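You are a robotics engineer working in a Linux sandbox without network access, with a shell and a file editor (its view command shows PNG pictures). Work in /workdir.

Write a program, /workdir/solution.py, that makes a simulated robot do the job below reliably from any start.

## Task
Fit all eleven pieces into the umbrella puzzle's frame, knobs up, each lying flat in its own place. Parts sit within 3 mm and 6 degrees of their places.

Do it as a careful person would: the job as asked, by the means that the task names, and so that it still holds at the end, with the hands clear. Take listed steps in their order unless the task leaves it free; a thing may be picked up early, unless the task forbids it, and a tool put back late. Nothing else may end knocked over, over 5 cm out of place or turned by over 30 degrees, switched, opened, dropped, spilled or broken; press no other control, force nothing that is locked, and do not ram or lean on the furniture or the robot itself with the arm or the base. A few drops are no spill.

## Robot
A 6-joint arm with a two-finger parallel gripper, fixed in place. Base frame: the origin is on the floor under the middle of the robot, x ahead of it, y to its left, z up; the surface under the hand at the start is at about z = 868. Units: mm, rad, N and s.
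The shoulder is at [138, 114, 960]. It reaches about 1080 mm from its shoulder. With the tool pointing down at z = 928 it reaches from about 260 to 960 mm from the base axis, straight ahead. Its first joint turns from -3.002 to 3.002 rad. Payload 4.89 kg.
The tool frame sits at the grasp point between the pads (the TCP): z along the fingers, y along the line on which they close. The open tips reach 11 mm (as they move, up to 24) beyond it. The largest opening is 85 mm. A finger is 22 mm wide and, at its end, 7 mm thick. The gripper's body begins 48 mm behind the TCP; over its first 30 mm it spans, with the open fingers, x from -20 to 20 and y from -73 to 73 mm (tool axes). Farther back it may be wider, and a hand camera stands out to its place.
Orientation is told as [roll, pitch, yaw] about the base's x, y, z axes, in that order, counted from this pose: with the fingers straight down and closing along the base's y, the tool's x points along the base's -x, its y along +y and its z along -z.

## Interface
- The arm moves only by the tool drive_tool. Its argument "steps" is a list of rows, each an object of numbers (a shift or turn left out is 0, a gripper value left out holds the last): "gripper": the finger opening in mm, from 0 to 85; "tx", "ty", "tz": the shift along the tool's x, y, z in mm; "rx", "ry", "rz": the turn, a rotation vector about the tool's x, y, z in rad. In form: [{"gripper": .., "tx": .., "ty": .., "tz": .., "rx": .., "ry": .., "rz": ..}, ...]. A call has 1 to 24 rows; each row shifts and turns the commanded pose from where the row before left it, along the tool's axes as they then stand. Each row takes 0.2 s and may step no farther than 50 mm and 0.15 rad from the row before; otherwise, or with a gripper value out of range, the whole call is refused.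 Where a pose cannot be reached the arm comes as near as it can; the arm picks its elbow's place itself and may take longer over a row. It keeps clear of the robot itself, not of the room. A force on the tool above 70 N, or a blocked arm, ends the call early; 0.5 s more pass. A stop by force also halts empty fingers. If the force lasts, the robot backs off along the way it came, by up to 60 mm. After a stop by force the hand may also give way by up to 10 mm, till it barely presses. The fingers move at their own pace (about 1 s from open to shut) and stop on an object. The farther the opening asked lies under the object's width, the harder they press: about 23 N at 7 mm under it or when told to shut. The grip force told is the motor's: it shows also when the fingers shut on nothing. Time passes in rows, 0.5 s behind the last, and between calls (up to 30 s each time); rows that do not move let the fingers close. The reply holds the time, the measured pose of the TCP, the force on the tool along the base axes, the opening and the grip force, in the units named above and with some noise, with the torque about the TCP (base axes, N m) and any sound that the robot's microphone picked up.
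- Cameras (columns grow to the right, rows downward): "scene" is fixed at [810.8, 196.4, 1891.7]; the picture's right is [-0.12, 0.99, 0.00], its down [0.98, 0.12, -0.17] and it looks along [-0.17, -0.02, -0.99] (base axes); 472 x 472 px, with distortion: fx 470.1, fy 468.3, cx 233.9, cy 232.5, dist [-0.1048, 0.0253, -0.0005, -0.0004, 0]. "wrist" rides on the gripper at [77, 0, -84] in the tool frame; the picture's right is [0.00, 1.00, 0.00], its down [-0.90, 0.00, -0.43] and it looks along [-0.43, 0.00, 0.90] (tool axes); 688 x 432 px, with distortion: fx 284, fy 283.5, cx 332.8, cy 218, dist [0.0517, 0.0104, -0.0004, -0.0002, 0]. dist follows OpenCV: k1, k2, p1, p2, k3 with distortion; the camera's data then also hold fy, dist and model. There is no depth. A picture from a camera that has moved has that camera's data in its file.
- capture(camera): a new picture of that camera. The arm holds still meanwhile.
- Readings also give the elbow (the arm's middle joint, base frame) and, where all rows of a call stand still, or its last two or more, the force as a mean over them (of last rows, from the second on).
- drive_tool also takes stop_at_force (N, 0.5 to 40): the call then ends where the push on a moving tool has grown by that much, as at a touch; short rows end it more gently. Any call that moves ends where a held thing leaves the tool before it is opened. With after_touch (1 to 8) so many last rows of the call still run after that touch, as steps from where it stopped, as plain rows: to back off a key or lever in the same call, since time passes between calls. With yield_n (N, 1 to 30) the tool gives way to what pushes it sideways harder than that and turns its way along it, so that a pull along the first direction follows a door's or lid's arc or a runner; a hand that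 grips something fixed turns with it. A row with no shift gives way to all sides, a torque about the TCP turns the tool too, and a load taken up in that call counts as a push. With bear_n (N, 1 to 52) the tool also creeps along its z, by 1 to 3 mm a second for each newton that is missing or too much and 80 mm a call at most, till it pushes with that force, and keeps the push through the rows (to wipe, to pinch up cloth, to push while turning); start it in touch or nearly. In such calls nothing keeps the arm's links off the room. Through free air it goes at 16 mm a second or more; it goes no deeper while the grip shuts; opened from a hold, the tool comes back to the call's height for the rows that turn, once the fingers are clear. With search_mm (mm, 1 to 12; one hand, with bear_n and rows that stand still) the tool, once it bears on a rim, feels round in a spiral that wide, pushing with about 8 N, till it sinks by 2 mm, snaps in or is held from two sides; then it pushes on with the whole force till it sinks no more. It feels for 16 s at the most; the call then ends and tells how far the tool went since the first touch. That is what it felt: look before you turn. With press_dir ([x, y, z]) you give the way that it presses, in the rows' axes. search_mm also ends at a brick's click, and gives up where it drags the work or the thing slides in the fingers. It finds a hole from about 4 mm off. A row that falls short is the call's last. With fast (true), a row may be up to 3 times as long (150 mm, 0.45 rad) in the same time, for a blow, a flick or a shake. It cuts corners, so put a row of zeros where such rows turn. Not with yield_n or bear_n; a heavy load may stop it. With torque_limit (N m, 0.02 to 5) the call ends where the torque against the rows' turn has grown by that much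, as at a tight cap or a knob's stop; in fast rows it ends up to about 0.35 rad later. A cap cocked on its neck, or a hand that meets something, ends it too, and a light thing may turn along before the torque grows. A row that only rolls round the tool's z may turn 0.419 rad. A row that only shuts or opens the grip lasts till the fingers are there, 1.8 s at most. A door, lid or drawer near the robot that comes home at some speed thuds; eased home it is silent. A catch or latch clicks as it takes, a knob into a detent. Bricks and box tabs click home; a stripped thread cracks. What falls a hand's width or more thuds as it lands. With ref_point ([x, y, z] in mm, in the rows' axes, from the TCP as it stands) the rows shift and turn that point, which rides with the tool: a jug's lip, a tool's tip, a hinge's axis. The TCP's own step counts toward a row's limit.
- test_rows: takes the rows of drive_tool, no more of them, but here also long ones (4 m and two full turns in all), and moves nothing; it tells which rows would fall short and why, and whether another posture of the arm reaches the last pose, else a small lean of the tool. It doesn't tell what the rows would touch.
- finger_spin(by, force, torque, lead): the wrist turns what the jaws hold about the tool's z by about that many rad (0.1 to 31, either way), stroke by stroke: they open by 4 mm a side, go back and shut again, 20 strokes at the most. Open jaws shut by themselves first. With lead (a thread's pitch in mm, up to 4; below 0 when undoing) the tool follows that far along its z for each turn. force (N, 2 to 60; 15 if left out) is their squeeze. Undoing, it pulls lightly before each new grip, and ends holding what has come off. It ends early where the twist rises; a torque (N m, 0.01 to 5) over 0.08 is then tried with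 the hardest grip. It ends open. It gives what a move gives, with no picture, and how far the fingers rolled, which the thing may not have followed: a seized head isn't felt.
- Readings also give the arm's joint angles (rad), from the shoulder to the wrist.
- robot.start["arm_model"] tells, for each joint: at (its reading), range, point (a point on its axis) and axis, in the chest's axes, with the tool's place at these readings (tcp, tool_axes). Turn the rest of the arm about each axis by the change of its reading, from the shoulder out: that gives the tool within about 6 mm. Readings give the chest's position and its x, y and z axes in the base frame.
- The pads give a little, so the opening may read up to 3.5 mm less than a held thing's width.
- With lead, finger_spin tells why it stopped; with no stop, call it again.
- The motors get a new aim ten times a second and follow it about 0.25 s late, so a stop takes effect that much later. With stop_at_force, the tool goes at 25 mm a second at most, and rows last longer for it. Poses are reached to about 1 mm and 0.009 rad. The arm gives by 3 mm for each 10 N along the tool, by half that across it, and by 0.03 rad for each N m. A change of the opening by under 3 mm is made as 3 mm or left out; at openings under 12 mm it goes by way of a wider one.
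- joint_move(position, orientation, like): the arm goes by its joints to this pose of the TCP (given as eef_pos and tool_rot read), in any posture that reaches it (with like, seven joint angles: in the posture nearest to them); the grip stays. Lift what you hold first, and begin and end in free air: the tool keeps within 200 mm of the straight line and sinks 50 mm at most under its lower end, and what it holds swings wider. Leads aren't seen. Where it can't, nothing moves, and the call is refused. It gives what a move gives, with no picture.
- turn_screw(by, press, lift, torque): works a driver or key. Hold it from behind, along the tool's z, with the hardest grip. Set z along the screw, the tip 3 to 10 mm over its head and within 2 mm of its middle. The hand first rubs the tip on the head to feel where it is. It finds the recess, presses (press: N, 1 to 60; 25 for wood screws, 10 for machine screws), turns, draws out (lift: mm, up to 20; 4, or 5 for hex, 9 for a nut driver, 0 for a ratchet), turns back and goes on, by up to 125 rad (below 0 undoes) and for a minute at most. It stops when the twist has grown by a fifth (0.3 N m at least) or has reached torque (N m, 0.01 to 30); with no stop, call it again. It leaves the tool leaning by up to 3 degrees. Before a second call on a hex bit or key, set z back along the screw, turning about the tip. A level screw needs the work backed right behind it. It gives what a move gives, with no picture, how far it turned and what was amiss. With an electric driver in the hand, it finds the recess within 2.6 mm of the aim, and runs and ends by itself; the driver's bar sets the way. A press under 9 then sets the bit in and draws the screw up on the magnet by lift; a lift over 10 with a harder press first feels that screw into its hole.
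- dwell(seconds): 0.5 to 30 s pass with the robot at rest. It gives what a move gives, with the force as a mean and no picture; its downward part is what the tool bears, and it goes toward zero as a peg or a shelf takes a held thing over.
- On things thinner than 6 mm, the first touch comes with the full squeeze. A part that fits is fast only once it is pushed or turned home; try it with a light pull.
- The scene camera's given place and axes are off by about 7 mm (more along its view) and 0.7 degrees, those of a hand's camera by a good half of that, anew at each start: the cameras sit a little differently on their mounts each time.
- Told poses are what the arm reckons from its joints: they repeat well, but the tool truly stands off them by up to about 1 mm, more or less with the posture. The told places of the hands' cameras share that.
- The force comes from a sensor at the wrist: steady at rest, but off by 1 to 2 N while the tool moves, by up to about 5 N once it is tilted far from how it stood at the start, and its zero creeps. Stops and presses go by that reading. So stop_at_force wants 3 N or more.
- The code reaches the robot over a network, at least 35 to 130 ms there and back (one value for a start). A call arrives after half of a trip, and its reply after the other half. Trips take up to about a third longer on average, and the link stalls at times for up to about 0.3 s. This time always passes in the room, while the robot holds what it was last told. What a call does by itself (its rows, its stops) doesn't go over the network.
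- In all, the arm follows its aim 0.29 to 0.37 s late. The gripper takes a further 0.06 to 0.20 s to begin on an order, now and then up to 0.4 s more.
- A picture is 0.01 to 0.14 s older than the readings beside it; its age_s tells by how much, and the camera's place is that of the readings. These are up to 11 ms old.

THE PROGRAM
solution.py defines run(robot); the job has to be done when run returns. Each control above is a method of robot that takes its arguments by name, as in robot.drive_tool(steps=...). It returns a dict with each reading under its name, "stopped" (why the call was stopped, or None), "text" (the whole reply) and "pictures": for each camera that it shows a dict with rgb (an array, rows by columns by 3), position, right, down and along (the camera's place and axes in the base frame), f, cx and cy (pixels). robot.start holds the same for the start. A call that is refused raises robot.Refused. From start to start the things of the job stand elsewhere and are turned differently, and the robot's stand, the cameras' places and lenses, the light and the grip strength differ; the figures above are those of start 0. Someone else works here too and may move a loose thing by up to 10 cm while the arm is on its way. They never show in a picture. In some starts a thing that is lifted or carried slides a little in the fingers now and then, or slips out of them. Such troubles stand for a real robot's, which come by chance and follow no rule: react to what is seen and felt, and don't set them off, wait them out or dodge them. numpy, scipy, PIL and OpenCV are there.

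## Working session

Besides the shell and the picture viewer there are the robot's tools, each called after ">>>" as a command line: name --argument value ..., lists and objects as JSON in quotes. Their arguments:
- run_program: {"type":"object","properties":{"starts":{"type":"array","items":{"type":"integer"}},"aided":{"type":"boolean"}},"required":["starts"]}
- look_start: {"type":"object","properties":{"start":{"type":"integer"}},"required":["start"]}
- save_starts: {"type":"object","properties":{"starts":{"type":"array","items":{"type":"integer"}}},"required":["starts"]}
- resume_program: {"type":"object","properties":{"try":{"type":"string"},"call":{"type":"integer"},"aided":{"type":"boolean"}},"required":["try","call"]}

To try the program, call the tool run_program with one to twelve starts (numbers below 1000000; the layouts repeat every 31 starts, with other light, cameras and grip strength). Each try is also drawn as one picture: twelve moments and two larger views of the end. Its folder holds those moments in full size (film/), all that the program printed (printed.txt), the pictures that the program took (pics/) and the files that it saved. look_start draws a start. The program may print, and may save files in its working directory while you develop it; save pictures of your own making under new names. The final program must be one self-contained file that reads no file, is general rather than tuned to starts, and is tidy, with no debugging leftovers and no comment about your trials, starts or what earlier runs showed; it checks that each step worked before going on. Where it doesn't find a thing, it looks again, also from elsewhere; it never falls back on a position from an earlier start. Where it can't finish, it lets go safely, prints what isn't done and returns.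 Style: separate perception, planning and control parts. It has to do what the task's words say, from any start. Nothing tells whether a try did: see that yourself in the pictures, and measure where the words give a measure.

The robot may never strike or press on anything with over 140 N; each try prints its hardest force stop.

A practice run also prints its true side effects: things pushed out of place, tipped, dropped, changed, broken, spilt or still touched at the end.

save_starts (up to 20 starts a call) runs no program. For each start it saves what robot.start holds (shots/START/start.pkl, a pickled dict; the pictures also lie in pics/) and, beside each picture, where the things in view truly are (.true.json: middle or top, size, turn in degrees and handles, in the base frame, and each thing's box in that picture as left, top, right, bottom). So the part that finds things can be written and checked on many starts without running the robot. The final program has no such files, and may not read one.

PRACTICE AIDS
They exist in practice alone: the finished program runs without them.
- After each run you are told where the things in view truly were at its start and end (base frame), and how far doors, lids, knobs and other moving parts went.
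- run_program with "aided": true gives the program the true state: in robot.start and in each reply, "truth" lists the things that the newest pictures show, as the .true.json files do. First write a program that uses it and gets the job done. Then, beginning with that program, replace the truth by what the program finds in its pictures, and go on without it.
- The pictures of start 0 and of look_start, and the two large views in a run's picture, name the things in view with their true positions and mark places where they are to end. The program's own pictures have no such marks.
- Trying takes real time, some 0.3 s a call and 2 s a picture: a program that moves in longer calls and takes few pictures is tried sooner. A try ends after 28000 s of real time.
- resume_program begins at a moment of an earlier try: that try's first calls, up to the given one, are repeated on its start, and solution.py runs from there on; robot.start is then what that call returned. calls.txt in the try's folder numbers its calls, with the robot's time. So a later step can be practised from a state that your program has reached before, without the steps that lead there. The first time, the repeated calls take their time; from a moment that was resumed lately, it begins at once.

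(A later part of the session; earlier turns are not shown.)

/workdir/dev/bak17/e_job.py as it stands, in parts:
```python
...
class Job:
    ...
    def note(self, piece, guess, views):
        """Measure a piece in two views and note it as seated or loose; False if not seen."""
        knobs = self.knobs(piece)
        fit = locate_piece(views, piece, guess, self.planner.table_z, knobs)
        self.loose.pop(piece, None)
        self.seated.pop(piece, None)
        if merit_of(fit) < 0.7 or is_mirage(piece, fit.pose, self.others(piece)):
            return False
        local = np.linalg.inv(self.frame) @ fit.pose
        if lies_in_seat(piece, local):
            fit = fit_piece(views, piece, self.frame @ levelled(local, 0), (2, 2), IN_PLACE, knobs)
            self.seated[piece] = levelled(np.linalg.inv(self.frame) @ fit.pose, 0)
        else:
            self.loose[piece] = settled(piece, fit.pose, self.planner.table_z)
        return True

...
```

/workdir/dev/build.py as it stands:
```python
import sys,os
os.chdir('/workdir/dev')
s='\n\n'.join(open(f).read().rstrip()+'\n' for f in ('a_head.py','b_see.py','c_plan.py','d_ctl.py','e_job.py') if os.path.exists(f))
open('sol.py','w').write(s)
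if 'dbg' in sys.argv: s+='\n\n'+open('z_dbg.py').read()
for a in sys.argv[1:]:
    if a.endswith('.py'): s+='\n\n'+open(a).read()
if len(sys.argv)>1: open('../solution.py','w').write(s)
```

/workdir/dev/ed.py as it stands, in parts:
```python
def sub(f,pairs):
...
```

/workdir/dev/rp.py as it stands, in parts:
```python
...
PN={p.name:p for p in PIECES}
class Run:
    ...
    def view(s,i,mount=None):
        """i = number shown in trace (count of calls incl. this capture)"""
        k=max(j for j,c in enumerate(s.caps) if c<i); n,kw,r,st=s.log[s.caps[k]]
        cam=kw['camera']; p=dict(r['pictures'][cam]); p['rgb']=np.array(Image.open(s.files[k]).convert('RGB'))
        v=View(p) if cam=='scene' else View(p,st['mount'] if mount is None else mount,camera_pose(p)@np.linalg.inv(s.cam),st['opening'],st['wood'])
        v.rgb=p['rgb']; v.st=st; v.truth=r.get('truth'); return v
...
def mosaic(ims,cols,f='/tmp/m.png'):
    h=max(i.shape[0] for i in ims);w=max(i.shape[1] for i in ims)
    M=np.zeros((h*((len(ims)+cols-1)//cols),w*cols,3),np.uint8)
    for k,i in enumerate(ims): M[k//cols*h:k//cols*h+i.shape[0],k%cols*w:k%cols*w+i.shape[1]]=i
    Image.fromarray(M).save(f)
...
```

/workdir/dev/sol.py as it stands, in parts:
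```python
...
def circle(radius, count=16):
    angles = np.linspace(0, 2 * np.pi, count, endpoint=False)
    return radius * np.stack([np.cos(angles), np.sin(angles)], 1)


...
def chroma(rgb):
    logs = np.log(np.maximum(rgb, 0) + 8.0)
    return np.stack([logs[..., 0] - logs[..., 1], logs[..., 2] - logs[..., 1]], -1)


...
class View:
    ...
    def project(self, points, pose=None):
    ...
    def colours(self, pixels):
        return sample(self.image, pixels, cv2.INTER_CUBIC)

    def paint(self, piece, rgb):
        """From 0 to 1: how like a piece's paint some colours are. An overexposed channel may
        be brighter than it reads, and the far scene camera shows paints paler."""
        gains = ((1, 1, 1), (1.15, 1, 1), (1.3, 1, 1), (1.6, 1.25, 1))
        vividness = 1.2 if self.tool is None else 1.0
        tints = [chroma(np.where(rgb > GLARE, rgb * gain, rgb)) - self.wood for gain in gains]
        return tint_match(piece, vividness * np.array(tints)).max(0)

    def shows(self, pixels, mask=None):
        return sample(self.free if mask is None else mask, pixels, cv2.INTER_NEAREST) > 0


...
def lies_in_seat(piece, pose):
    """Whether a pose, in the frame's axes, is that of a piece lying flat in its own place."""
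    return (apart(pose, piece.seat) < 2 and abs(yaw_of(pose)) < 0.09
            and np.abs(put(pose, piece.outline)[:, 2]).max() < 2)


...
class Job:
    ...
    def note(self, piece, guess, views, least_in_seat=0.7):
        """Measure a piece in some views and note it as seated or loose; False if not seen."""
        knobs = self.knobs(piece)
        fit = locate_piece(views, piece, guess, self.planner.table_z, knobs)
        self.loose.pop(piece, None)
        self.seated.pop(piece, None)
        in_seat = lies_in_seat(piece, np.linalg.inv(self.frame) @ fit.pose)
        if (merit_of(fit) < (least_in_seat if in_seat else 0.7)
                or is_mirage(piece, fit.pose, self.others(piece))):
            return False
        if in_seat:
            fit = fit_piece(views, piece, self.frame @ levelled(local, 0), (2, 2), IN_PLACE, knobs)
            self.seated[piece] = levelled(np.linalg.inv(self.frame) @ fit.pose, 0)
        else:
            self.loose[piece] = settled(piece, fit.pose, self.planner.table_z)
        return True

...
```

```bash
cd /workdir/dev && cat z_dbg.py ed.py st.py rp.py
```

```text
import pickle as _pk, time as _time, traceback as _tb
np.set_printoptions(suppress=True,linewidth=200,precision=2)
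_LOG=[];_T=[]
def _say(*a): _T.append('%3d '%len(_LOG)+' '.join(str(x) for x in a))
def _f(v): return '['+' '.join('%.2f'%x for x in v)+']'
def _o(a,b): return _f(offset(a,b)*[1,1,1,57.3,57.3,57.3])
def _p(P): return 'None' if P is None else '(%.1f %.1f %.1f y%.1f t%.1f)'%(*P[:3,3],np.degrees(yaw_of(P)),np.degrees(tilt_of(P)))
class _Rec:
    def __init__(s,r): s._r=r; s.start=r.start; s.Refused=r.Refused
    def __getattr__(s,n):
        f=getattr(s._r,n)
        def g(**k):
            r=f(**k); q=dict(r); q['pictures']={c:{a:b for a,b in p.items() if a!='rgb'} for c,p in (r.get('pictures') or {}).items()}
            j=_J[0]; st=None
            if n=='capture': st=dict(tool=j.hand.tool,opening=j.hand.opening,mount=j.hand.mount,frame=j.frame,wood=j.hand.wood,held=j.held and j.held.name,hold=None if j.hold is None else j.hold.copy(),loose={p.name:v for p,v in j.loose.items()},seated={p.name:v for p,v in j.seated.items()},back=j.planner and j.planner.back,box=j.planner and j.planner.boxes)
            _LOG.append((n,k,q,st))
            for l in r['text'].split('\n'):
                if 'sound' in l or 'thud' in l or 'heard' in l: _say('SOUND',l)
            if r['stopped'] and 'as was asked' not in r['stopped']: _say('STOP',r['stopped'])
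            return r
        return g
_J=[None]
def _wrap(o,n,after=None,before=None):
    f=o[n] if isinstance(o,dict) else getattr(o,n,None)
    if f is None: return
    def g(*a,**k):
        if before: before(*a,**k)
        r=f(*a,**k)
        if after: after(r,*a,**k)
        return r
    if isinstance(o,dict): o[n]=g
    else: setattr(o,n,g)
_G=globals();_Q=[0]
def _q(d): _Q[0]+=d
_wrap(Job,'__init__',lambda r,s,*a:_J.__setitem__(0,s))
_wrap(_G,'fit_piece',lambda r,v,p,g,*a,**k:_Q[0] or _say('  fit',p.name,'%.2f %.2f'%r[1:3],_o(g,r.pose)))
_wrap(_G,'fit_frame',lambda r,v,g,*a,**k:_Q[0] or _say('  fitframe %.2f %.2f'%r[1:3],_o(g,r.pose)))
_wrap(_G,'find_piece',lambda r,v,c,p,*a,**k:(_q(-1),r.support>.5 and _say('  find',p.name,'%.2f %.2f'%r[1:3],_p(r.pose))),lambda *a,**k:_q(1))
_wrap(_G,'find_frame',lambda r,*a,**k:(_q(-1),_say('  findframe %.2f %.2f'%r[1:3],_p(r.pose))),lambda *a,**k:_q(1))
_wrap(_G,'find_box',lambda r,*a:_say('BOX',_p(r[0]),'%.2f %.2f'%r[1:3]))
_wrap(_G,'find_table_edge',lambda r,*a:_say('WALL',_p(r)))
_wrap(_G,'calibrate',lambda r,v,*a:_say('CAL',len(v),_o(np.eye(4),r[0]),_p(r[1]),'%.2f'%r[2]))
_wrap(Berth,'__init__',lambda r,s,p,*a:_say('  seat',_o(p.seat,s.middle),'play %.2f'%s.play))
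_wrap(Job,'pick',None,lambda s,p,g,*a:_say('PICK',p.name,_f(g[:3]),'t',s.hand.reading['time_s']))
_wrap(Job,'set_down',None,lambda s,*a:_say('SETDOWN'))
_wrap(Job,'insert',None,lambda s,*a:_say('  hold',_f(s.hold[:3,3]),'w',s.hand.opening))
_wrap(Hand,'trim',lambda r,s,p,g,m:_say('  trim',r,_o(g,p),'%.2f'%m(p)))
_wrap(_G,'locate_piece',lambda r,v,p,g,*a,**k:(_q(-1),_say('  LOCATE',p.name,'%.2f %.2f'%r[1:3],r.pose is not None and _o(g,r.pose),_p(r.pose))),lambda *a,**k:_q(1))
_wrap(Job,'note',lambda r,s,p,*a:p in s.seated and _say('  SEATED',p.name,_o(p.seat,s.seated[p])))
_wrap(Job,'track',lambda r,s:_say('  track',_o(s.frame@s.held.seat,r)))
_wrap(_G,'locate_fallen',lambda r,v,p,*a:_say('  FALLEN',p.name,'%.2f'%r.support,_p(r.pose)))
_wrap(Planner,'righting_stance',lambda r,s,p,P,*a:_say('PICK',p.name,'RIGHT',_f(r),'knob',_f(put(np.linalg.inv(tool_at(r))@P,(0,0,13.3)))))
_wrap(Job,'search',None,lambda s,p:_say('SEARCH',p.name))
_wrap(Hand,'feel_down',lambda r,s,*a,**k:_say('  FEEL',r,_J[0].held and _o(_J[0].frame@_J[0].held.seat,s.tool@_J[0].hold),s.reading['ft_force']))
_si=Setback.__init__
Setback.__init__=lambda s,*a:(_say('SETBACK',*a),_si(s,*a))[1]
_run=run
def run(robot):
    t=_time.time()
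    try: _run(_Rec(robot))
    except Exception: print(_tb.format_exc()[-900:])
    _say('END real',round(_time.time()-t),'cpu',round(_time.process_time()))
    open('trace.txt','w').write('\n'.join(_T)+'\n'); _pk.dump((robot.start,_LOG),open('log.pkl','wb'))
def sub(f,pairs):
    s=open(f).read()
    for a,b in pairs:
        if isinstance(a,tuple):
            i=s.index(a[0]); j=s.index(a[1],i) if a[1] else len(s); s=s[:i]+b+s[j:]
        else:
            assert a in s,(f,a); s=s.replace(a,b)
    open(f,'w').write(s)
import sys,glob,re,collections
import numpy as np
for n in sys.argv[1:]:
  for d in sorted(glob.glob('/workdir/runs/%03d_*'%int(n)),key=lambda d:int(d.split('start')[-1])):
    try: T=open(d+'/trace.txt').read().split('\n')
    except Exception: print(d,'no trace'); continue
    out=[];cur='';mode=None
    for l in T:
        w=l.split()
        if len(w)<2: continue
        if w[1]=='PICK': out.append(cur); cur=w[2][:3]+':'; mode='i';k=0
        if w[1]=='SETDOWN': mode='d'; cur+='D'
        if w[1]=='trim' and w[2]=='True': k+=1
        if w[1]=='FEEL' and mode=='i':
            z=float(re.search(r'\[(.*?)\]',l).group(1).split()[2]); cur+='%d%s'%(k,'' if z<3 else 'R'); k=0
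        if w[1]=='SETBACK': cur+='!'+w[4][:4]
        if w[1]=='SEARCH': cur+='S'
        if w[1]=='SOUND': cur+='<snd>'
    out.append(cur)
    box=[l.split()[-2] for l in T if ' BOX ' in l]
    print(d.split('/')[-1],'box',*box,'|',*out,'|',T[-2].split()[0])
from sol import *
import pickle,glob,json
from PIL import Image
np.set_printoptions(suppress=True,linewidth=200,precision=2)
PN={p.name:p for p in PIECES}
class Run:
    def __init__(s,n,st=None):
        s.d=glob.glob('/workdir/runs/%03d_%s'%(n,'*' if st is None else 'start%d'%st))[0]
        s.start,s.log=pickle.load(open(s.d+'/log.pkl','rb'))
        s.files=sorted(f for f in glob.glob(s.d+'/pics/*.png') if '/000_' not in f); s.files.sort(key=lambda f:int(f.split('/')[-1].split('_')[0]))
        s.caps=[i for i,l in enumerate(s.log) if l[0]=='capture']
        s.trace=open(s.d+'/trace.txt').read().split('\n')
        W=[c for c in s.caps if s.log[c][1]['camera']=='wrist']
        h=Hand.__new__(Hand); h.bias=np.zeros(3); pairs=[]
        for c in W[:400]:
            j=max(j for j in range(c) if 'eef_pos' in s.log[j][2]); h.reading=s.log[j][2]
            pairs.append((h.tool,camera_pose(s.log[c][2]['pictures']['wrist'])))
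        s.cam=reconcile(pairs)[1]; s.wrist=[c+1 for c in W]
    def view(s,i,mount=None):
        """i = number shown in trace (count of calls incl. this capture)"""
        k=max(j for j,c in enumerate(s.caps) if c<i); n,kw,r,st=s.log[s.caps[k]]
        cam=kw['camera']; p=dict(r['pictures'][cam]); p['rgb']=np.array(Image.open(s.files[k]).convert('RGB'))
        v=View(p) if cam=='scene' else View(p,st['mount'] if mount is None else mount,camera_pose(p)@np.linalg.inv(s.cam),st['opening'],st['wood'])
        v.rgb=p['rgb']; v.st=st; v.truth=r.get('truth'); return v
def draw(v,items,Z=4,box=None,mask=None):
    pts=[v.project(P) for P,c in items]
    if box is None:
        a=pts[0].min(0)-15;b=pts[0].max(0)+15
        box=np.clip(np.r_[a,b],0,[v.rgb.shape[1],v.rgb.shape[0]]*2).astype(int)
    x0,y0,x1,y1=box
    im=cv2.resize(v.rgb[y0:y1,x0:x1],None,fx=Z,fy=Z,interpolation=cv2.INTER_CUBIC)
    m=cv2.resize((v.free if mask is None else mask)[y0:y1,x0:x1],None,fx=Z,fy=Z,interpolation=cv2.INTER_NEAREST)
    im[cv2.morphologyEx(m,cv2.MORPH_GRADIENT,np.ones((2,2)))>0]=(255,0,255)
    for q,(P,c) in zip(pts,items):
        for x,y in (q-(x0,y0)+.5)*Z-.5: cv2.circle(im,(int(round(x)),int(round(y))),1 if Z>2 else 0,c,-1)
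    return im
def mosaic(ims,cols,f='/tmp/m.png'):
    h=max(i.shape[0] for i in ims);w=max(i.shape[1] for i in ims)
    M=np.zeros((h*((len(ims)+cols-1)//cols),w*cols,3),np.uint8)
    for k,i in enumerate(ims): M[k//cols*h:k//cols*h+i.shape[0],k%cols*w:k%cols*w+i.shape[1]]=i
    Image.fromarray(M).save(f)
def o(a,b): return offset(a,b)*[1,1,1,57.3,57.3,57.3]
```

```bash
cd /workdir/dev && PYTHONPATH=. python3 - <<'E'
from ed import sub
sub('e_job.py',[("        in_seat = lies_in_seat(piece, np.linalg.inv(self.frame) @ fit.pose)\n","        local = np.linalg.inv(self.frame) @ fit.pose\n        in_seat = lies_in_seat(piece, local)\n")])
E
cat > lint.py <<'E'
import dis,builtins,ast,re,types,sys
src=open('/workdir/dev/sol.py').read()
code=compile(src,'sol','exec'); G={}; exec(code,G)
used=set();attrs=set()
def walk(c):
    for i in dis.get_instructions(c):
        if i.opname in('LOAD_GLOBAL','LOAD_NAME'):
            used.add(i.argval)
            if i.opname=='LOAD_GLOBAL' and i.argval not in G and not hasattr(builtins,i.argval): print('UNDEFINED',i.argval,c.co_name)
        if i.opname in('LOAD_ATTR','LOAD_METHOD'): attrs.add(i.argval)
    for k in c.co_consts:
        if isinstance(k,types.CodeType): walk(k)
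walk(code)
for n in G:
    if n not in used and n not in('run','__builtins__','__doc__'): print('unused global',n)
T=ast.parse(src)
for c in T.body:
    if isinstance(c,ast.ClassDef):
        defined={f.name for f in c.body if isinstance(f,ast.FunctionDef)}|{t.id for a in c.body if isinstance(a,ast.Assign) for t in a.targets}
        for n in ast.walk(c):
            if isinstance(n,ast.Attribute) and isinstance(n.value,ast.Name) and n.value.id=='self' and isinstance(n.ctx,ast.Store): defined.add(n.attr)
        for n in ast.walk(c):
            if isinstance(n,ast.Attribute) and isinstance(n.value,ast.Name) and n.value.id=='self' and n.attr not in defined: print('UNDEFINED attr',c.name,n.attr)
        for d in defined:
            if d not in attrs and d!='__init__': print('unused attr',c.name,d)
for f in ast.walk(T):
    if isinstance(f,ast.FunctionDef):
        loads={n.id for n in ast.walk(f) if isinstance(n,ast.Name) and isinstance(n.ctx,ast.Load)}
        for a in f.args.args:
            if a.arg not in loads and a.arg!='self': print('unused arg',f.name,a.arg)
        for n in ast.walk(f):
            if isinstance(n,ast.Name) and isinstance(n.ctx,ast.Store) and n.id not in loads and n.id!='_': print('unused local',f.name,n.id)
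for k,l in enumerate(src.split('\n')):
    if len(l)>100 or l!=l.rstrip(): print('line',k+1,len(l))
print('lint done',len(src.split('\n')))
E
echo "os.system('python3 lint.py')" >> build.py; python3 build.py dbg
```

```text
lint done 1753
```

>>> run_program --starts '[113]' --aided true

```text
start 113: the program ran to its end; ended at 478 s after 277 calls; force stops 0; side effects: none; picture: runs/025_start113/film.png
truly, at the start (base frame, mm): puzzle frame middle [796.0, 22.0, 875.0], turned -92.0 degrees; canopy piece middle [705.0, -214.0, 880.0], turned -154.0 degrees; canopy piece middle [970.0, 235.0, 880.0], turned -9.0 degrees; canopy piece middle [578.0, 9.0, 880.0], turned 119.0 degrees; canopy piece middle [831.0, 203.0, 880.0], turned -20.0 degrees; canopy piece middle [567.0, 226.0, 880.0], turned -64.0 degrees; handle piece middle [804.0, -208.0, 880.0], turned -8.0 degrees; cloud piece middle [618.0, 100.0, 880.0], turned 139.0 degrees; cloud piece middle [561.0, -326.0, 880.0], turned 113.0 degrees; large raindrop piece middle [585.0, -177.0, 880.0], turned 174.0 degrees; medium raindrop piece middle [732.0, 208.0, 880.0], turned 157.0 degrees; small raindrop piece middle [944.0, -69.0, 880.0], turned 24.0 degrees
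truly, at the end (base frame, mm): puzzle frame middle [796.0, 22.0, 875.0], turned -92.0 degrees; canopy piece middle [845.0, 98.0, 889.0], turned -93.0 degrees; canopy piece middle [840.0, 81.0, 889.0], turned -92.0 degrees; canopy piece middle [836.0, 53.0, 889.0], turned -92.0 degrees; canopy piece middle [838.0, 25.0, 889.0], turned -92.0 degrees; canopy piece middle [841.0, 7.0, 889.0], turned -92.0 degrees; handle piece middle [759.0, 73.0, 889.0], turned -92.0 degrees; cloud piece middle [742.0, -12.0, 889.0], turned -93.0 degrees; cloud piece middle [738.0, -57.0, 889.0], turned -93.0 degrees; large raindrop piece middle [844.0, -66.0, 889.0], turned -92.0 degrees; medium raindrop piece middle [786.0, -48.0, 889.0], turned -92.0 degrees; small raindrop piece middle [771.0, 111.0, 889.0], turned -92.0 degrees
truly, parts that move: first bench drawer slides from 0 (shut) to 360 (open) mm: 0 at the start, 0 to 0 on the way, 0 at the end
All eleven pieces lie in place.
```

>>> run_program --starts '[2077,2026,2092,2030,2070,2062,22,2090,2071,2032,2029,2020]' --aided true

```text
start 2077: the program ran to its end; ended at 569 s after 332 calls; force stops 0; side effects: none; picture: runs/026_start2077/film.png
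truly, at the start (base frame, mm): puzzle frame middle [786.0, 214.0, 875.0], turned -88.0 degrees; canopy piece middle [792.0, 5.0, 880.0], turned 123.0 degrees; canopy piece middle [890.0, 434.0, 880.0], turned 176.0 degrees; canopy piece middle [623.0, 137.0, 880.0], turned -72.0 degrees; canopy piece middle [595.0, 438.0, 880.0], turned 79.0 degrees; canopy piece middle [745.0, 387.0, 880.0], turned -99.0 degrees; handle piece middle [944.0, 92.0, 880.0], turned -24.0 degrees; cloud piece middle [621.0, 349.0, 880.0], turned 62.0 degrees; cloud piece middle [584.0, -106.0, 880.0], turned -124.0 degrees; large raindrop piece middle [700.0, 9.0, 880.0], turned 51.0 degrees; medium raindrop piece middle [704.0, 463.0, 880.0], turned -59.0 degrees; small raindrop piece middle [871.0, -44.0, 880.0], turned -180.0 degrees
truly, at the end (base frame, mm): puzzle frame middle [786.0, 214.0, 875.0], turned -88.0 degrees; canopy piece middle [828.0, 292.0, 889.0], turned -88.0 degrees; canopy piece middle [826.0, 275.0, 889.0], turned -88.0 degrees; canopy piece middle [824.0, 247.0, 889.0], turned -88.0 degrees; canopy piece middle [829.0, 219.0, 889.0], turned -88.0 degrees; canopy piece middle [832.0, 201.0, 889.0], turned -89.0 degrees; handle piece middle [745.0, 262.0, 889.0], turned -88.0 degrees; cloud piece middle [735.0, 176.0, 889.0], turned -88.0 degrees; cloud piece middle [733.0, 131.0, 889.0], turned -88.0 degrees; large raindrop piece middle [840.0, 130.0, 889.0], turned -88.0 degrees; medium raindrop piece middle [782.0, 142.0, 889.0], turned -89.0 degrees; small raindrop piece middle [755.0, 301.0, 889.0], turned -87.0 degrees
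truly, parts that move: first bench drawer slides from 0 (shut) to 360 (open) mm: 0 at the start, 0 to 0 on the way, 0 at the end; second bench drawer slides from 0 (shut) to 360 (open) mm: 0 at the start, 0 to 0 on the way, 0 at the end
purple panel: it has shifted in the fingers
handle: it has shifted in the fingers
All eleven pieces lie in place.

start 2026: the program ran to its end; ended at 498 s after 273 calls; force stops 0; side effects: none; picture: runs/026_start2026/film.png
truly, at the start (base frame, mm): puzzle frame middle [872.0, 94.0, 875.0], turned -85.0 degrees; canopy piece middle [684.0, -264.0, 880.0], turned -107.0 degrees; canopy piece middle [774.0, 302.0, 880.0], turned -14.0 degrees; canopy piece middle [707.0, -23.0, 880.0], turned 159.0 degrees; canopy piece middle [686.0, 304.0, 880.0], turned 18.0 degrees; canopy piece middle [1049.0, 149.0, 880.0], turned -104.0 degrees; handle piece middle [851.0, -121.0, 880.0], turned -10.0 degrees; cloud piece middle [708.0, 183.0, 880.0], turned -162.0 degrees; cloud piece middle [965.0, -148.0, 880.0], turned 120.0 degrees; large raindrop piece middle [724.0, -99.0, 880.0], turned 110.0 degrees; medium raindrop piece middle [1003.0, 263.0, 880.0], turned 39.0 degrees; small raindrop piece middle [644.0, -99.0, 880.0], turned 159.0 degrees
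truly, at the end (base frame, mm): puzzle frame middle [872.0, 94.0, 875.0], turned -85.0 degrees; canopy piece middle [910.0, 175.0, 889.0], turned -85.0 degrees; canopy piece middle [909.0, 157.0, 889.0], turned -84.0 degrees; canopy piece middle [908.0, 129.0, 889.0], turned -85.0 degrees; canopy piece middle [914.0, 101.0, 889.0], turned -85.0 degrees; canopy piece middle [918.0, 84.0, 889.0], turned -85.0 degrees; handle piece middle [829.0, 140.0, 889.0], turned -85.0 degrees; cloud piece middle [823.0, 52.0, 889.0], turned -85.0 degrees; cloud piece middle [825.0, 8.0, 889.0], turned -85.0 degrees; large raindrop piece middle [930.0, 12.0, 889.0], turned -85.0 degrees; medium raindrop piece middle [872.0, 22.0, 889.0], turned -85.0 degrees; small raindrop piece middle [837.0, 179.0, 889.0], turned -85.0 degrees
truly, parts that move: first bench drawer slides from 0 (shut) to 360 (open) mm: 0 at the start, 0 to 0 on the way, 0 at the end
All eleven pieces lie in place.

start 2092: the program ran to its end; ended at 593 s after 368 calls; force stops 0; side effects: none; picture: runs/026_start2092/film.png
truly, at the start (base frame, mm): puzzle frame middle [856.0, 93.0, 875.0], turned 171.0 degrees; canopy piece middle [820.0, -100.0, 880.0], turned 13.0 degrees; canopy piece middle [900.0, 310.0, 880.0], turned 143.0 degrees; canopy piece middle [575.0, 55.0, 880.0], turned -106.0 degrees; canopy piece middle [636.0, 325.0, 880.0], turned -102.0 degrees; canopy piece middle [793.0, 310.0, 880.0], turned 102.0 degrees; handle piece middle [929.0, -130.0, 880.0], turned 57.0 degrees; cloud piece middle [597.0, 173.0, 880.0], turned -103.0 degrees; cloud piece middle [744.0, -195.0, 880.0], turned -123.0 degrees; large raindrop piece middle [660.0, 63.0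, 880.0], turned -69.0 degrees; medium raindrop piece middle [672.0, 229.0, 880.0], turned -28.0 degrees; small raindrop piece middle [661.0, -46.0, 880.0], turned -172.0 degrees; open cardboard box middle [817.0, -472.0, 988.0], turned -87.0 degrees
truly, at the end (base frame, mm): puzzle frame middle [856.0, 93.0, 875.0], turned 171.0 degrees; canopy piece middle [926.0, 36.0, 889.0], turned 171.0 degrees; canopy piece middle [909.0, 42.0, 889.0], turned 171.0 degrees; canopy piece middle [881.0, 50.0, 889.0], turned 171.0 degrees; canopy piece middle [853.0, 51.0, 889.0], turned 171.0 degrees; canopy piece middle [836.0, 50.0, 889.0], turned 171.0 degrees; handle piece middle [911.0, 124.0, 889.0], turned 171.0 degrees; cloud piece middle [828.0, 151.0, 889.0], turned 171.0 degrees; cloud piece middle [785.0, 160.0, 889.0], turned 171.0 degrees; large raindrop piece middle [764.0, 57.0, 889.0], turned 171.0 degrees; medium raindrop piece middle [787.0, 111.0, 889.0], turned 170.0 degrees; small raindrop piece middle [947.0, 107.0, 889.0], turned 170.0 degrees
truly, parts that move: first bench drawer slides from 0 (shut) to 360 (open) mm: 0 at the start, 0 to 0 on the way, 0 at the end
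small raindrop: it has slipped out of the fingers
All eleven pieces lie in place.

start 2030: the program ran to its end; ended at 476 s after 287 calls; force stops 0; side effects: none; picture: runs/026_start2030/film.png
truly, at the start (base frame, mm): puzzle frame middle [856.0, 93.0, 875.0], turned 171.0 degrees; canopy piece middle [820.0, -100.0, 880.0], turned 13.0 degrees; canopy piece middle [900.0, 310.0, 880.0], turned 143.0 degrees; canopy piece middle [575.0, 55.0, 880.0], turned -106.0 degrees; canopy piece middle [636.0, 325.0, 880.0], turned -102.0 degrees; canopy piece middle [793.0, 310.0, 880.0], turned 102.0 degrees; handle piece middle [929.0, -130.0, 880.0], turned 57.0 degrees; cloud piece middle [597.0, 173.0, 880.0], turned -103.0 degrees; cloud piece middle [744.0, -195.0, 880.0], turned -123.0 degrees; large raindrop piece middle [660.0, 63.0, 880.0], turned -69.0 degrees; medium raindrop piece middle [672.0, 229.0, 880.0], turned -28.0 degrees; small raindrop piece middle [661.0, -46.0, 880.0], turned -172.0 degrees; open cardboard box middle [817.0, -472.0, 988.0], turned -87.0 degrees
truly, at the end (base frame, mm): puzzle frame middle [856.0, 93.0, 875.0], turned 171.0 degrees; canopy piece middle [925.0, 36.0, 889.0], turned 171.0 degrees; canopy piece middle [909.0, 42.0, 889.0], turned 171.0 degrees; canopy piece middle [882.0, 50.0, 889.0], turned 171.0 degrees; canopy piece middle [853.0, 51.0, 889.0], turned 171.0 degrees; canopy piece middle [836.0, 51.0, 889.0], turned 171.0 degrees; handle piece middle [912.0, 124.0, 889.0], turned 171.0 degrees; cloud piece middle [828.0, 151.0, 889.0], turned 171.0 degrees; cloud piece middle [784.0, 160.0, 889.0], turned 171.0 degrees; large raindrop piece middle [763.0, 57.0, 889.0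], turned 171.0 degrees; medium raindrop piece middle [787.0, 111.0, 889.0], turned 171.0 degrees; small raindrop piece middle [947.0, 108.0, 889.0], turned 171.0 degrees
truly, parts that move: first bench drawer slides from 0 (shut) to 360 (open) mm: 0 at the start, 0 to 0 on the way, 0 at the end; second bench drawer slides from 0 (shut) to 360 (open) mm: 0 at the start, 0 to 0 on the way, 0 at the end
All eleven pieces lie in place.

start 2070: the program ran to its end; ended at 609 s after 346 calls; force stops 0; side effects: none; picture: runs/026_start2070/film.png
truly, at the start (base frame, mm): puzzle frame middle [853.0, 62.0, 875.0], turned -179.0 degrees; canopy piece middle [516.0, 22.0, 880.0], turned 93.0 degrees; canopy piece middle [545.0, 279.0, 880.0], turned -165.0 degrees; canopy piece middle [652.0, -24.0, 880.0], turned -82.0 degrees; canopy piece middle [669.0, 61.0, 880.0], turned 81.0 degrees; canopy piece middle [733.0, 240.0, 880.0], turned 14.0 degrees; handle piece middle [926.0, -142.0, 880.0], turned 125.0 degrees; cloud piece middle [630.0, 239.0, 880.0], turned 122.0 degrees; cloud piece middle [503.0, -172.0, 880.0], turned 140.0 degrees; large raindrop piece middle [591.0, -258.0, 880.0], turned 26.0 degrees; medium raindrop piece middle [943.0, 290.0, 880.0], turned -81.0 degrees; small raindrop piece middle [667.0, -149.0, 880.0], turned 156.0 degrees; open cardboard box middle [767.0, -522.0, 988.0], turned -87.0 degrees
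truly, at the end (base frame, mm): puzzle frame middle [853.0, 62.0, 875.0], turned -179.0 degrees; canopy piece middle [931.0, 18.0, 889.0], turned -179.0 degrees; canopy piece middle [913.0, 21.0, 889.0], turned -179.0 degrees; canopy piece middle [885.0, 24.0, 889.0], turned -178.0 degrees; canopy piece middle [857.0, 20.0, 889.0], turned -178.0 degrees; canopy piece middle [841.0, 16.0, 889.0], turned -178.0 degrees; handle piece middle [901.0, 102.0, 889.0], turned -178.0 degrees; cloud piece middle [815.0, 114.0, 889.0], turned -179.0 degrees; cloud piece middle [771.0, 115.0, 889.0], turned -178.0 degrees; large raindrop piece middle [768.0, 9.0, 889.0], turned -178.0 degrees; medium raindrop piece middle [782.0, 67.0, 889.0], turned -178.0 degrees; small raindrop piece middle [939.0, 92.0, 889.0], turned -178.0 degrees
truly, parts that move: first bench drawer slides from 0 (shut) to 360 (open) mm: 0 at the start, 0 to 0 on the way, 0 at the end
handle: it has slipped out of the fingers
handle: it has shifted in the fingers
large raindrop: it has shifted in the fingers
All eleven pieces lie in place.

start 2062: the program ran to its end; ended at 492 s after 302 calls; force stops 0; side effects: none; picture: runs/026_start2062/film.png
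truly, at the start (base frame, mm): puzzle frame middle [666.0, 38.0, 875.0], turned -43.0 degrees; canopy piece middle [715.0, -166.0, 880.0], turned -121.0 degrees; canopy piece middle [469.0, 77.0, 880.0], turned -62.0 degrees; canopy piece middle [533.0, -122.0, 880.0], turned 89.0 degrees; canopy piece middle [397.0, 33.0, 880.0], turned -154.0 degrees; canopy piece middle [530.0, 204.0, 880.0], turned 26.0 degrees; handle piece middle [874.0, 103.0, 880.0], turned -167.0 degrees; cloud piece middle [454.0, -51.0, 880.0], turned 37.0 degrees; cloud piece middle [840.0, -80.0, 880.0], turned 79.0 degrees; large raindrop piece middle [611.0, -201.0, 880.0], turned 36.0 degrees; medium raindrop piece middle [328.0, 75.0, 880.0], turned -140.0 degrees; small raindrop piece middle [709.0, -290.0, 880.0], turned -29.0 degrees
truly, at the end (base frame, mm): puzzle frame middle [666.0, 38.0, 875.0], turned -43.0 degrees; canopy piece middle [641.0, 124.0, 889.0], turned -43.0 degrees; canopy piece middle [652.0, 110.0, 889.0], turned -43.0 degrees; canopy piece middle [670.0, 89.0, 889.0], turned -43.0 degrees; canopy piece middle [692.0, 72.0, 889.0], turned -43.0 degrees; canopy piece middle [707.0, 62.0, 889.0], turned -43.0 degrees; handle piece middle [603.0, 44.0, 889.0], turned -43.0 degrees; cloud piece middle [657.0, -25.0, 889.0], turned -42.0 degrees; cloud piece middle [688.0, -57.0, 889.0], turned -43.0 degrees; large raindrop piece middle [764.0, 16.0, 889.0], turned -43.0 degrees; medium raindrop piece middle [713.0, -15.0, 889.0], turned -43.0 degrees; small raindrop piece middle [583.0, 77.0, 889.0], turned -43.0 degrees
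truly, parts that move: first bench drawer slides from 0 (shut) to 360 (open) mm: 0 at the start, 0 to 0 on the way, 0 at the end
grey cloud: it has slipped out of the fingers
All eleven pieces lie in place.

start 22: the program ran to its end; ended at 581 s after 319 calls; force stops 0; side effects: none; picture: runs/026_start22/film.png
truly, at the start (base frame, mm): puzzle frame middle [885.0, 125.0, 875.0], turned -90.0 degrees; canopy piece middle [1059.0, -41.0, 880.0], turned -84.0 degrees; canopy piece middle [1048.0, 221.0, 880.0], turned 148.0 degrees; canopy piece middle [729.0, 107.0, 880.0], turned 83.0 degrees; canopy piece middle [669.0, 371.0, 880.0], turned 1.0 degrees; canopy piece middle [877.0, 314.0, 880.0], turned 46.0 degrees; handle piece middle [928.0, -50.0, 880.0], turned -97.0 degrees; cloud piece middle [702.0, 233.0, 880.0], turned 89.0 degrees; cloud piece middle [699.0, -138.0, 880.0], turned -175.0 degrees; large raindrop piece middle [715.0, 31.0, 880.0], turned 9.0 degrees; medium raindrop piece middle [740.0, 360.0, 880.0], turned 156.0 degrees; small raindrop piece middle [879.0, -159.0, 880.0], turned 72.0 degrees
truly, at the end (base frame, mm): puzzle frame middle [885.0, 125.0, 875.0], turned -90.0 degrees; canopy piece middle [930.0, 202.0, 889.0], turned -90.0 degrees; canopy piece middle [927.0, 185.0, 889.0], turned -89.0 degrees; canopy piece middle [924.0, 157.0, 889.0], turned -90.0 degrees; canopy piece middle [927.0, 128.0, 889.0], turned -90.0 degrees; canopy piece middle [930.0, 112.0, 889.0], turned -90.0 degrees; handle piece middle [846.0, 175.0, 889.0], turned -90.0 degrees; cloud piece middle [833.0, 89.0, 889.0], turned -90.0 degrees; cloud piece middle [830.0, 44.0, 889.0], turned -90.0 degrees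; large raindrop piece middle [936.0, 39.0, 889.0], turned -90.0 degrees; medium raindrop piece middle [878.0, 54.0, 889.0], turned -91.0 degrees; small raindrop piece middle [856.0, 213.0, 889.0], turned -90.0 degrees
truly, parts that move: first bench drawer slides from 0 (shut) to 360 (open) mm: 0 at the start, 0 to 0 on the way, 0 at the end; second bench drawer slides from 0 (shut) to 360 (open) mm: 0 at the start, 0 to 0 on the way, 0 at the end
All eleven pieces lie in place.

start 2090: the program ran to its end; ended at 512 s after 317 calls; force stops 0; side effects: none; picture: runs/026_start2090/film.png
truly, at the start (base frame, mm): puzzle frame middle [771.0, 114.0, 875.0], turned -95.0 degrees; canopy piece middle [736.0, -163.0, 880.0], turned -60.0 degrees; canopy piece middle [611.0, 305.0, 880.0], turned -44.0 degrees; canopy piece middle [617.0, 114.0, 880.0], turned -44.0 degrees; canopy piece middle [707.0, 371.0, 880.0], turned -90.0 degrees; canopy piece middle [939.0, 184.0, 880.0], turned 158.0 degrees; handle piece middle [832.0, -82.0, 880.0], turned -6.0 degrees; cloud piece middle [775.0, 307.0, 880.0], turned 1.0 degrees; cloud piece middle [925.0, -102.0, 880.0], turned -150.0 degrees; large raindrop piece middle [612.0, -54.0, 880.0], turned -41.0 degrees; medium raindrop piece middle [929.0, 326.0, 880.0], turned -70.0 degrees; small raindrop piece middle [951.0, 90.0, 880.0], turned 91.0 degrees
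truly, at the end (base frame, mm): puzzle frame middle [771.0, 114.0, 875.0], turned -95.0 degrees; canopy piece middle [823.0, 188.0, 889.0], turned -95.0 degrees; canopy piece middle [818.0, 171.0, 889.0], turned -94.0 degrees; canopy piece middle [813.0, 143.0, 889.0], turned -94.0 degrees; canopy piece middle [814.0, 114.0, 889.0], turned -94.0 degrees; canopy piece middle [815.0, 97.0, 889.0], turned -94.0 degrees; handle piece middle [737.0, 167.0, 889.0], turned -95.0 degrees; cloud piece middle [716.0, 82.0, 889.0], turned -94.0 degrees; cloud piece middle [711.0, 38.0, 889.0], turned -95.0 degrees; large raindrop piece middle [815.0, 24.0, 889.0], turned -94.0 degrees; medium raindrop piece middle [759.0, 43.0, 889.0], turned -94.0 degrees; small raindrop piece middle [750.0, 204.0, 889.0], turned -94.0 degrees
red panel: it has shifted in the fingers
All eleven pieces lie in place.

start 2071: the program ran to its end; ended at 537 s after 303 calls; force stops 0; side effects: none; picture: runs/026_start2071/film.png
truly, at the start (base frame, mm): puzzle frame middle [770.0, 73.0, 875.0], turned -89.0 degrees; canopy piece middle [824.0, -132.0, 880.0], turned 166.0 degrees; canopy piece middle [874.0, 263.0, 880.0], turned 150.0 degrees; canopy piece middle [621.0, 185.0, 880.0], turned -84.0 degrees; canopy piece middle [616.0, 329.0, 880.0], turned -168.0 degrees; canopy piece middle [941.0, 158.0, 880.0], turned -130.0 degrees; handle piece middle [1017.0, -103.0, 880.0], turned -173.0 degrees; cloud piece middle [742.0, 333.0, 880.0], turned -171.0 degrees; cloud piece middle [644.0, -115.0, 880.0], turned 31.0 degrees; large raindrop piece middle [616.0, 100.0, 880.0], turned -42.0 degrees; medium raindrop piece middle [666.0, 247.0, 880.0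], turned -103.0 degrees; small raindrop piece middle [718.0, -144.0, 880.0], turned -116.0 degrees
truly, at the end (base frame, mm): puzzle frame middle [770.0, 73.0, 875.0], turned -89.0 degrees; canopy piece middle [813.0, 151.0, 889.0], turned -89.0 degrees; canopy piece middle [811.0, 133.0, 889.0], turned -89.0 degrees; canopy piece middle [808.0, 106.0, 889.0], turned -89.0 degrees; canopy piece middle [812.0, 77.0, 889.0], turned -89.0 degrees; canopy piece middle [815.0, 60.0, 889.0], turned -89.0 degrees; handle piece middle [730.0, 122.0, 889.0], turned -89.0 degrees; cloud piece middle [718.0, 35.0, 889.0], turned -89.0 degrees; cloud piece middle [716.0, -9.0, 889.0], turned -89.0 degrees; large raindrop piece middle [822.0, -12.0, 889.0], turned -89.0 degrees; medium raindrop piece middle [764.0, 2.0, 889.0], turned -89.0 degrees; small raindrop piece middle [740.0, 160.0, 889.0], turned -89.0 degrees
small raindrop: it has shifted in the fingers
All eleven pieces lie in place.

start 2032: the program ran to its end; ended at 502 s after 287 calls; force stops 0; side effects: none; picture: runs/026_start2032/film.png
truly, at the start (base frame, mm): puzzle frame middle [874.0, 53.0, 875.0], turned 177.0 degrees; canopy piece middle [548.0, -80.0, 880.0], turned -39.0 degrees; canopy piece middle [838.0, 209.0, 880.0], turned -176.0 degrees; canopy piece middle [554.0, 7.0, 880.0], turned 94.0 degrees; canopy piece middle [633.0, 78.0, 880.0], turned 33.0 degrees; canopy piece middle [706.0, 239.0, 880.0], turned 130.0 degrees; handle piece middle [749.0, -192.0, 880.0], turned 145.0 degrees; cloud piece middle [646.0, -56.0, 880.0], turned 4.0 degrees; cloud piece middle [642.0, -164.0, 880.0], turned -24.0 degrees; large raindrop piece middle [548.0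, -230.0, 880.0], turned 85.0 degrees; medium raindrop piece middle [579.0, 251.0, 880.0], turned -102.0 degrees; small raindrop piece middle [885.0, -106.0, 880.0], turned 10.0 degrees
truly, at the end (base frame, mm): puzzle frame middle [874.0, 53.0, 875.0], turned 177.0 degrees; canopy piece middle [949.0, 5.0, 889.0], turned 178.0 degrees; canopy piece middle [932.0, 8.0, 889.0], turned 177.0 degrees; canopy piece middle [904.0, 13.0, 889.0], turned 178.0 degrees; canopy piece middle [875.0, 11.0, 889.0], turned 177.0 degrees; canopy piece middle [858.0, 9.0, 889.0], turned 178.0 degrees; handle piece middle [926.0, 90.0, 889.0], turned 177.0 degrees; cloud piece middle [840.0, 108.0, 889.0], turned 177.0 degrees; cloud piece middle [796.0, 112.0, 889.0], turned 178.0 degrees; large raindrop piece middle [785.0, 7.0, 889.0], turned 177.0 degrees; medium raindrop piece middle [802.0, 64.0, 889.0], turned 178.0 degrees; small raindrop piece middle [963.0, 77.0, 889.0], turned 178.0 degrees
All eleven pieces lie in place.

start 2029: the program ran to its end; ended at 1424 s after 767 calls; force stops 0; side effects: none; picture: runs/026_start2029/film.png
truly, at the start (base frame, mm): puzzle frame middle [907.0, 44.0, 875.0], turned -105.0 degrees; canopy piece middle [805.0, -192.0, 880.0], turned -89.0 degrees; canopy piece middle [960.0, 240.0, 880.0], turned 86.0 degrees; canopy piece middle [601.0, 59.0, 880.0], turned 9.0 degrees; canopy piece middle [619.0, 276.0, 880.0], turned -167.0 degrees; canopy piece middle [781.0, 250.0, 880.0], turned -9.0 degrees; handle piece middle [977.0, -217.0, 880.0], turned 161.0 degrees; cloud piece middle [696.0, 239.0, 880.0], turned -164.0 degrees; cloud piece middle [671.0, -148.0, 880.0], turned 42.0 degrees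; large raindrop piece middle [684.0, -59.0, 880.0], turned -9.0 degrees; medium raindrop piece middle [711.0, 94.0, 880.0], turned 69.0 degrees; small raindrop piece middle [638.0, -233.0, 880.0], turned 74.0 degrees
truly, at the end (base frame, mm): puzzle frame middle [907.0, 44.0, 875.0], turned -105.0 degrees; canopy piece middle [972.0, 108.0, 889.0], turned -105.0 degrees; canopy piece middle [964.0, 92.0, 889.0], turned -105.0 degrees; canopy piece middle [601.0, 59.0, 880.0], turned 9.0 degrees; canopy piece middle [949.0, 37.0, 889.0], turned -105.0 degrees; canopy piece middle [947.0, 19.0, 889.0], turned -105.0 degrees; handle piece middle [882.0, 102.0, 889.0], turned -105.0 degrees; cloud piece middle [848.0, 22.0, 889.0], turned -105.0 degrees; cloud piece middle [834.0, -20.0, 889.0], turned -105.0 degrees; large raindrop piece middle [933.0, -52.0, 889.0], turned -105.0 degrees; medium raindrop piece middle [882.0, -22.0, 889.0], turned -105.0 degrees; small raindrop piece middle [903.0, 137.0, 889.0], turned -105.0 degrees
truly, parts that move: first bench drawer slides from 0 (shut) to 360 (open) mm: 0 at the start, 0 to 0 on the way, 0 at the end; second bench drawer slides from 0 (shut) to 360 (open) mm: 0 at the start, 0 to 0 on the way, 0 at the end
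yellow panel: it is not to be seen
yellow panel: it is not to be seen
yellow panel: it is not to be seen
Not in the frame: yellow panel.

start 2020: the program ran to its end; ended at 454 s after 283 calls; force stops 0; side effects: none; picture: runs/026_start2020/film.png
truly, at the start (base frame, mm): puzzle frame middle [748.0, 29.0, 875.0], turned -2.0 degrees; canopy piece middle [660.0, -186.0, 880.0], turned 161.0 degrees; canopy piece middle [539.0, 79.0, 880.0], turned 152.0 degrees; canopy piece middle [640.0, 196.0, 880.0], turned -176.0 degrees; canopy piece middle [515.0, 221.0, 880.0], turned -152.0 degrees; canopy piece middle [833.0, 206.0, 880.0], turned -108.0 degrees; handle piece middle [837.0, -207.0, 880.0], turned 60.0 degrees; cloud piece middle [537.0, -30.0, 880.0], turned -36.0 degrees; cloud piece middle [541.0, -132.0, 880.0], turned 61.0 degrees; large raindrop piece middle [629.0, -307.0, 880.0], turned 123.0 degrees; medium raindrop piece middle [746.0, 204.0, 880.0], turned -4.0 degrees; small raindrop piece middle [744.0, -227.0, 880.0], turned -105.0 degrees
truly, at the end (base frame, mm): puzzle frame middle [748.0, 29.0, 875.0], turned -2.0 degrees; canopy piece middle [672.0, 77.0, 889.0], turned -3.0 degrees; canopy piece middle [689.0, 74.0, 889.0], turned -2.0 degrees; canopy piece middle [717.0, 70.0, 889.0], turned -2.0 degrees; canopy piece middle [746.0, 72.0, 889.0], turned -2.0 degrees; canopy piece middle [763.0, 74.0, 889.0], turned -2.0 degrees; handle piece middle [697.0, -8.0, 889.0], turned -2.0 degrees; cloud piece middle [783.0, -25.0, 889.0], turned -2.0 degrees; cloud piece middle [826.0, -28.0, 889.0], turned -2.0 degrees; large raindrop piece middle [836.0, 76.0, 889.0], turned -2.0 degrees; medium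 raindrop piece middle [819.0, 20.0, 889.0], turned -2.0 degrees; small raindrop piece middle [659.0, 4.0, 889.0], turned -3.0 degrees
All eleven pieces lie in place.
```

```bash
cd /workdir/dev && python3 st.py 25 26; grep -n -i "yellow" ../runs/026_start2029/trace.txt | head -40; cat > q1.py <<'E'
from rp import *
R=Run(26,2029)
ims=[]
P=np.array([601,59,883.])
for i in R.wrist:
    v=R.view(i)
    q=v.project(P[None])
    if v.shows(q)[0] and v.wood is not None and len(ims)<6:
        ims.append(v.rgb); 
        pts=P+np.c_[circle(10,8),np.zeros(8)]
        c=v.colours(v.project(pts)); print(i,q,np.median(c,0),chroma(np.median(c,0))-v.wood,v.wood,v.paint(PN['yellow panel'],c))
mosaic(ims,2)
E
python3 q1.py
```

```text
025_start113 box 0.78 0.77 |  red:4 ora:0 yel:1 gre:1 pur:1 han:0 whi:5 gre:2 lar:1 med:0 sma:0 | 277
026_start22 box 0.84 0.90 |  red:2 ora:D ora:3 yel:2 gre:1 pur:1 han:0 whi:1 gre:0 lar:0 med:1S sma:D sma:2 | 319
026_start2020 box 0.77 0.76 |  pur:0 gre:4 yel:1 ora:2 red:1 han:2 gre:6 whi:0 lar:1 med:2 sma:0 | 283
026_start2026 box 0.94 0.93 |  red:1 ora:1 yel:0 gre:1 pur:D pur:1 han:0 gre:3 whi:1 lar:0 med:1 sma:0 | 273
026_start2029 box 0.87 0.90 |  red:1 ora:D ora:0S gre:1 pur:4 han:1 whi:1 gre:4 lar:2 med:4 sma:2SS | 767
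026_start2030 box 0.80 0.87 |  red:0 ora:1 yel:0 gre:0 pur:2R1 han:3 whi:2 gre:5 lar:1 med:3R1 sma:0 | 287
026_start2032 box 0.80 0.82 |  red:2 ora:0 yel:0 gre:3 pur:1R2 han:2 whi:2 gre:0 lar:3 med:1 sma:3 | 287
026_start2062 box 0.89 0.88 |  pur:1 gre:1 yel:1 ora:5 red:1 han:6 gre:!slipS gre:1 whi:1 lar:1 med:0 sma:0 | 302
026_start2070 box 0.86 0.85 |  red:3 ora:2 yel:0 gre:3 pur:0 han:!slipS han:!shifD han:2 whi:0 gre:0 lar:0R0R!shifD lar:0 med:5 sma:0 | 346
026_start2071 box 0.79 0.80 |  red:1 ora:0 yel:0 gre:3 pur:2 han:1 whi:0 gre:2 lar:2 med:1 sma:!shifD sma:6 | 303
026_start2077 box 0.88 0.90 |  red:3 ora:0 yel:5 gre:1 pur:!shifD pur:1 han:!shifD han:1 whi:2 gre:0 lar:0 med:3 sma:1R0R2R1 | 332
026_start2090 box 0.87 0.88 |  red:!shifD red:1 ora:1 yel:6 gre:3 pur:2 han:8 whi:1 gre:0 lar:1 med:1 sma:4 | 317
026_start2092 box 0.89 0.89 |  red:0 ora:2 yel:6R5 gre:1 pur:8R4 han:4 whi:1 gre:4 lar:0 med:1 sma:!slipS sma:3 | 368
80: 85 SEARCH yellow panel
81: 97   LOCATE yellow panel 0.00 0.00 [0.00 0.00 0.00 0.00 0.00 -0.00] (598.8 74.7 880.1 y-150.0 t0.0)
82:105   FALLEN yellow panel 0.40 (605.5 59.8 882.1 y14.5 t78.3)
83:113   FALLEN yellow panel 0.37 (605.6 59.8 881.8 y14.1 t77.6)
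84:135   LOCATE yellow panel 0.00 0.00 [0.00 -0.00 0.00 0.00 0.00 -0.00] (601.3 59.7 880.1 y-150.0 t0.0)
85:143   FALLEN yellow panel 0.38 (603.1 61.7 879.1 y-174.7 t101.8)
86:151   FALLEN yellow panel 0.38 (602.8 60.9 878.9 y11.7 t102.3)
87:216   LOCATE yellow panel 0.00 0.00 [-0.00 0.00 0.00 0.00 0.00 -0.00] (654.8 389.7 880.1 y-20.0 t0.0)
88:224   FALLEN yellow panel 0.00 (637.5 280.8 878.0 y-97.3 t55.6)
344:430 SEARCH yellow panel
345:438   LOCATE yellow panel 0.00 0.00 [0.00 0.00 0.00 0.00 0.00 0.00] (602.7 59.0 880.1 y10.0 t0.0)
346:446   FALLEN yellow panel 0.39 (606.1 63.9 880.0 y178.1 t82.0)
347:454   FALLEN yellow panel 0.37 (605.4 60.2 881.1 y14.3 t75.6)
348:464   LOCATE yellow panel 0.29 0.96 [-6.02 21.13 -6.52 0.14 -0.19 -162.80] (594.2 79.5 873.6 y-152.8 t0.2)
349:472   FALLEN yellow panel 0.43 (605.1 64.0 878.9 y-174.3 t75.0)
350:480   FALLEN yellow panel 0.41 (604.9 59.9 880.3 y24.5 t89.4)
351:571   LOCATE yellow panel 0.00 0.00 [-0.00 0.00 0.00 0.00 0.00 -0.00] (654.8 389.7 880.1 y-20.0 t0.0)
352:579   FALLEN yellow panel 0.00 (644.7 484.1 911.8 y55.5 t85.2)
353:595 SEARCH yellow panel
354:602   LOCATE yellow panel 0.36 0.95 [2.62 6.84 -9.27 20.59 -2.92 151.70] (597.6 72.1 870.9 y12.9 t15.2)
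355:610   FALLEN yellow panel 0.42 (604.9 63.4 879.3 y169.9 t101.4)
356:618   FALLEN yellow panel 0.39 (601.1 62.0 878.7 y158.3 t75.8)
357:628   LOCATE yellow panel 0.29 0.96 [19.57 -8.19 -6.43 -0.50 -0.43 76.77] (595.0 77.5 873.7 y-153.2 t0.6)
358:636   FALLEN yellow panel 0.41 (604.2 59.6 879.2 y-0.4 t72.1)
359:644   FALLEN yellow panel 0.38 (605.1 60.9 879.2 y-173.2 t78.3)
360:734   LOCATE yellow panel 0.00 0.00 [-0.00 0.00 0.00 0.00 0.00 -0.00] (654.8 389.7 880.1 y-20.0 t0.0)
361:742   FALLEN yellow panel 0.36 (648.0 489.5 908.9 y52.6 t86.4)
362:752   FALLEN yellow panel 0.00 (651.0 478.4 898.0 y67.7 t88.6)
21 [[55.28 58.02]] [216.33 177.45 126.84] [-0.1   0.17] [ 0.29 -0.49] [0. 0. 0. 0. 0. 0. 0. 0.]
23 [[349.42  64.18]] [230.42 201.42  99.14] [-0.16 -0.18] [ 0.29 -0.49] [1.   1.   0.   0.   0.   0.   0.   0.81]
25 [[651.09  53.84]] [227.24 171.88 105.54] [-0.02  0.03] [ 0.29 -0.49] [1.   1.   0.   0.   0.   0.   0.   0.01]
69 [[551.75 241.6 ]] [224.2  168.64  93.04] [-0.02 -0.07] [ 0.29 -0.49] [0.28 1.   0.   0.   0.   0.   0.   0.  ]
72 [[643.84 254.95]] [253.11 187.42 111.  ] [-0.   -0.01] [ 0.29 -0.49] [0. 1. 0. 0. 0. 0. 0. 0.]
89 [[106.48 338.24]] [246.08 203.04 114.6 ] [-0.11 -0.06] [ 0.29 -0.49] [0.   0.79 0.   0.   0.   0.   0.   0.  ]
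```

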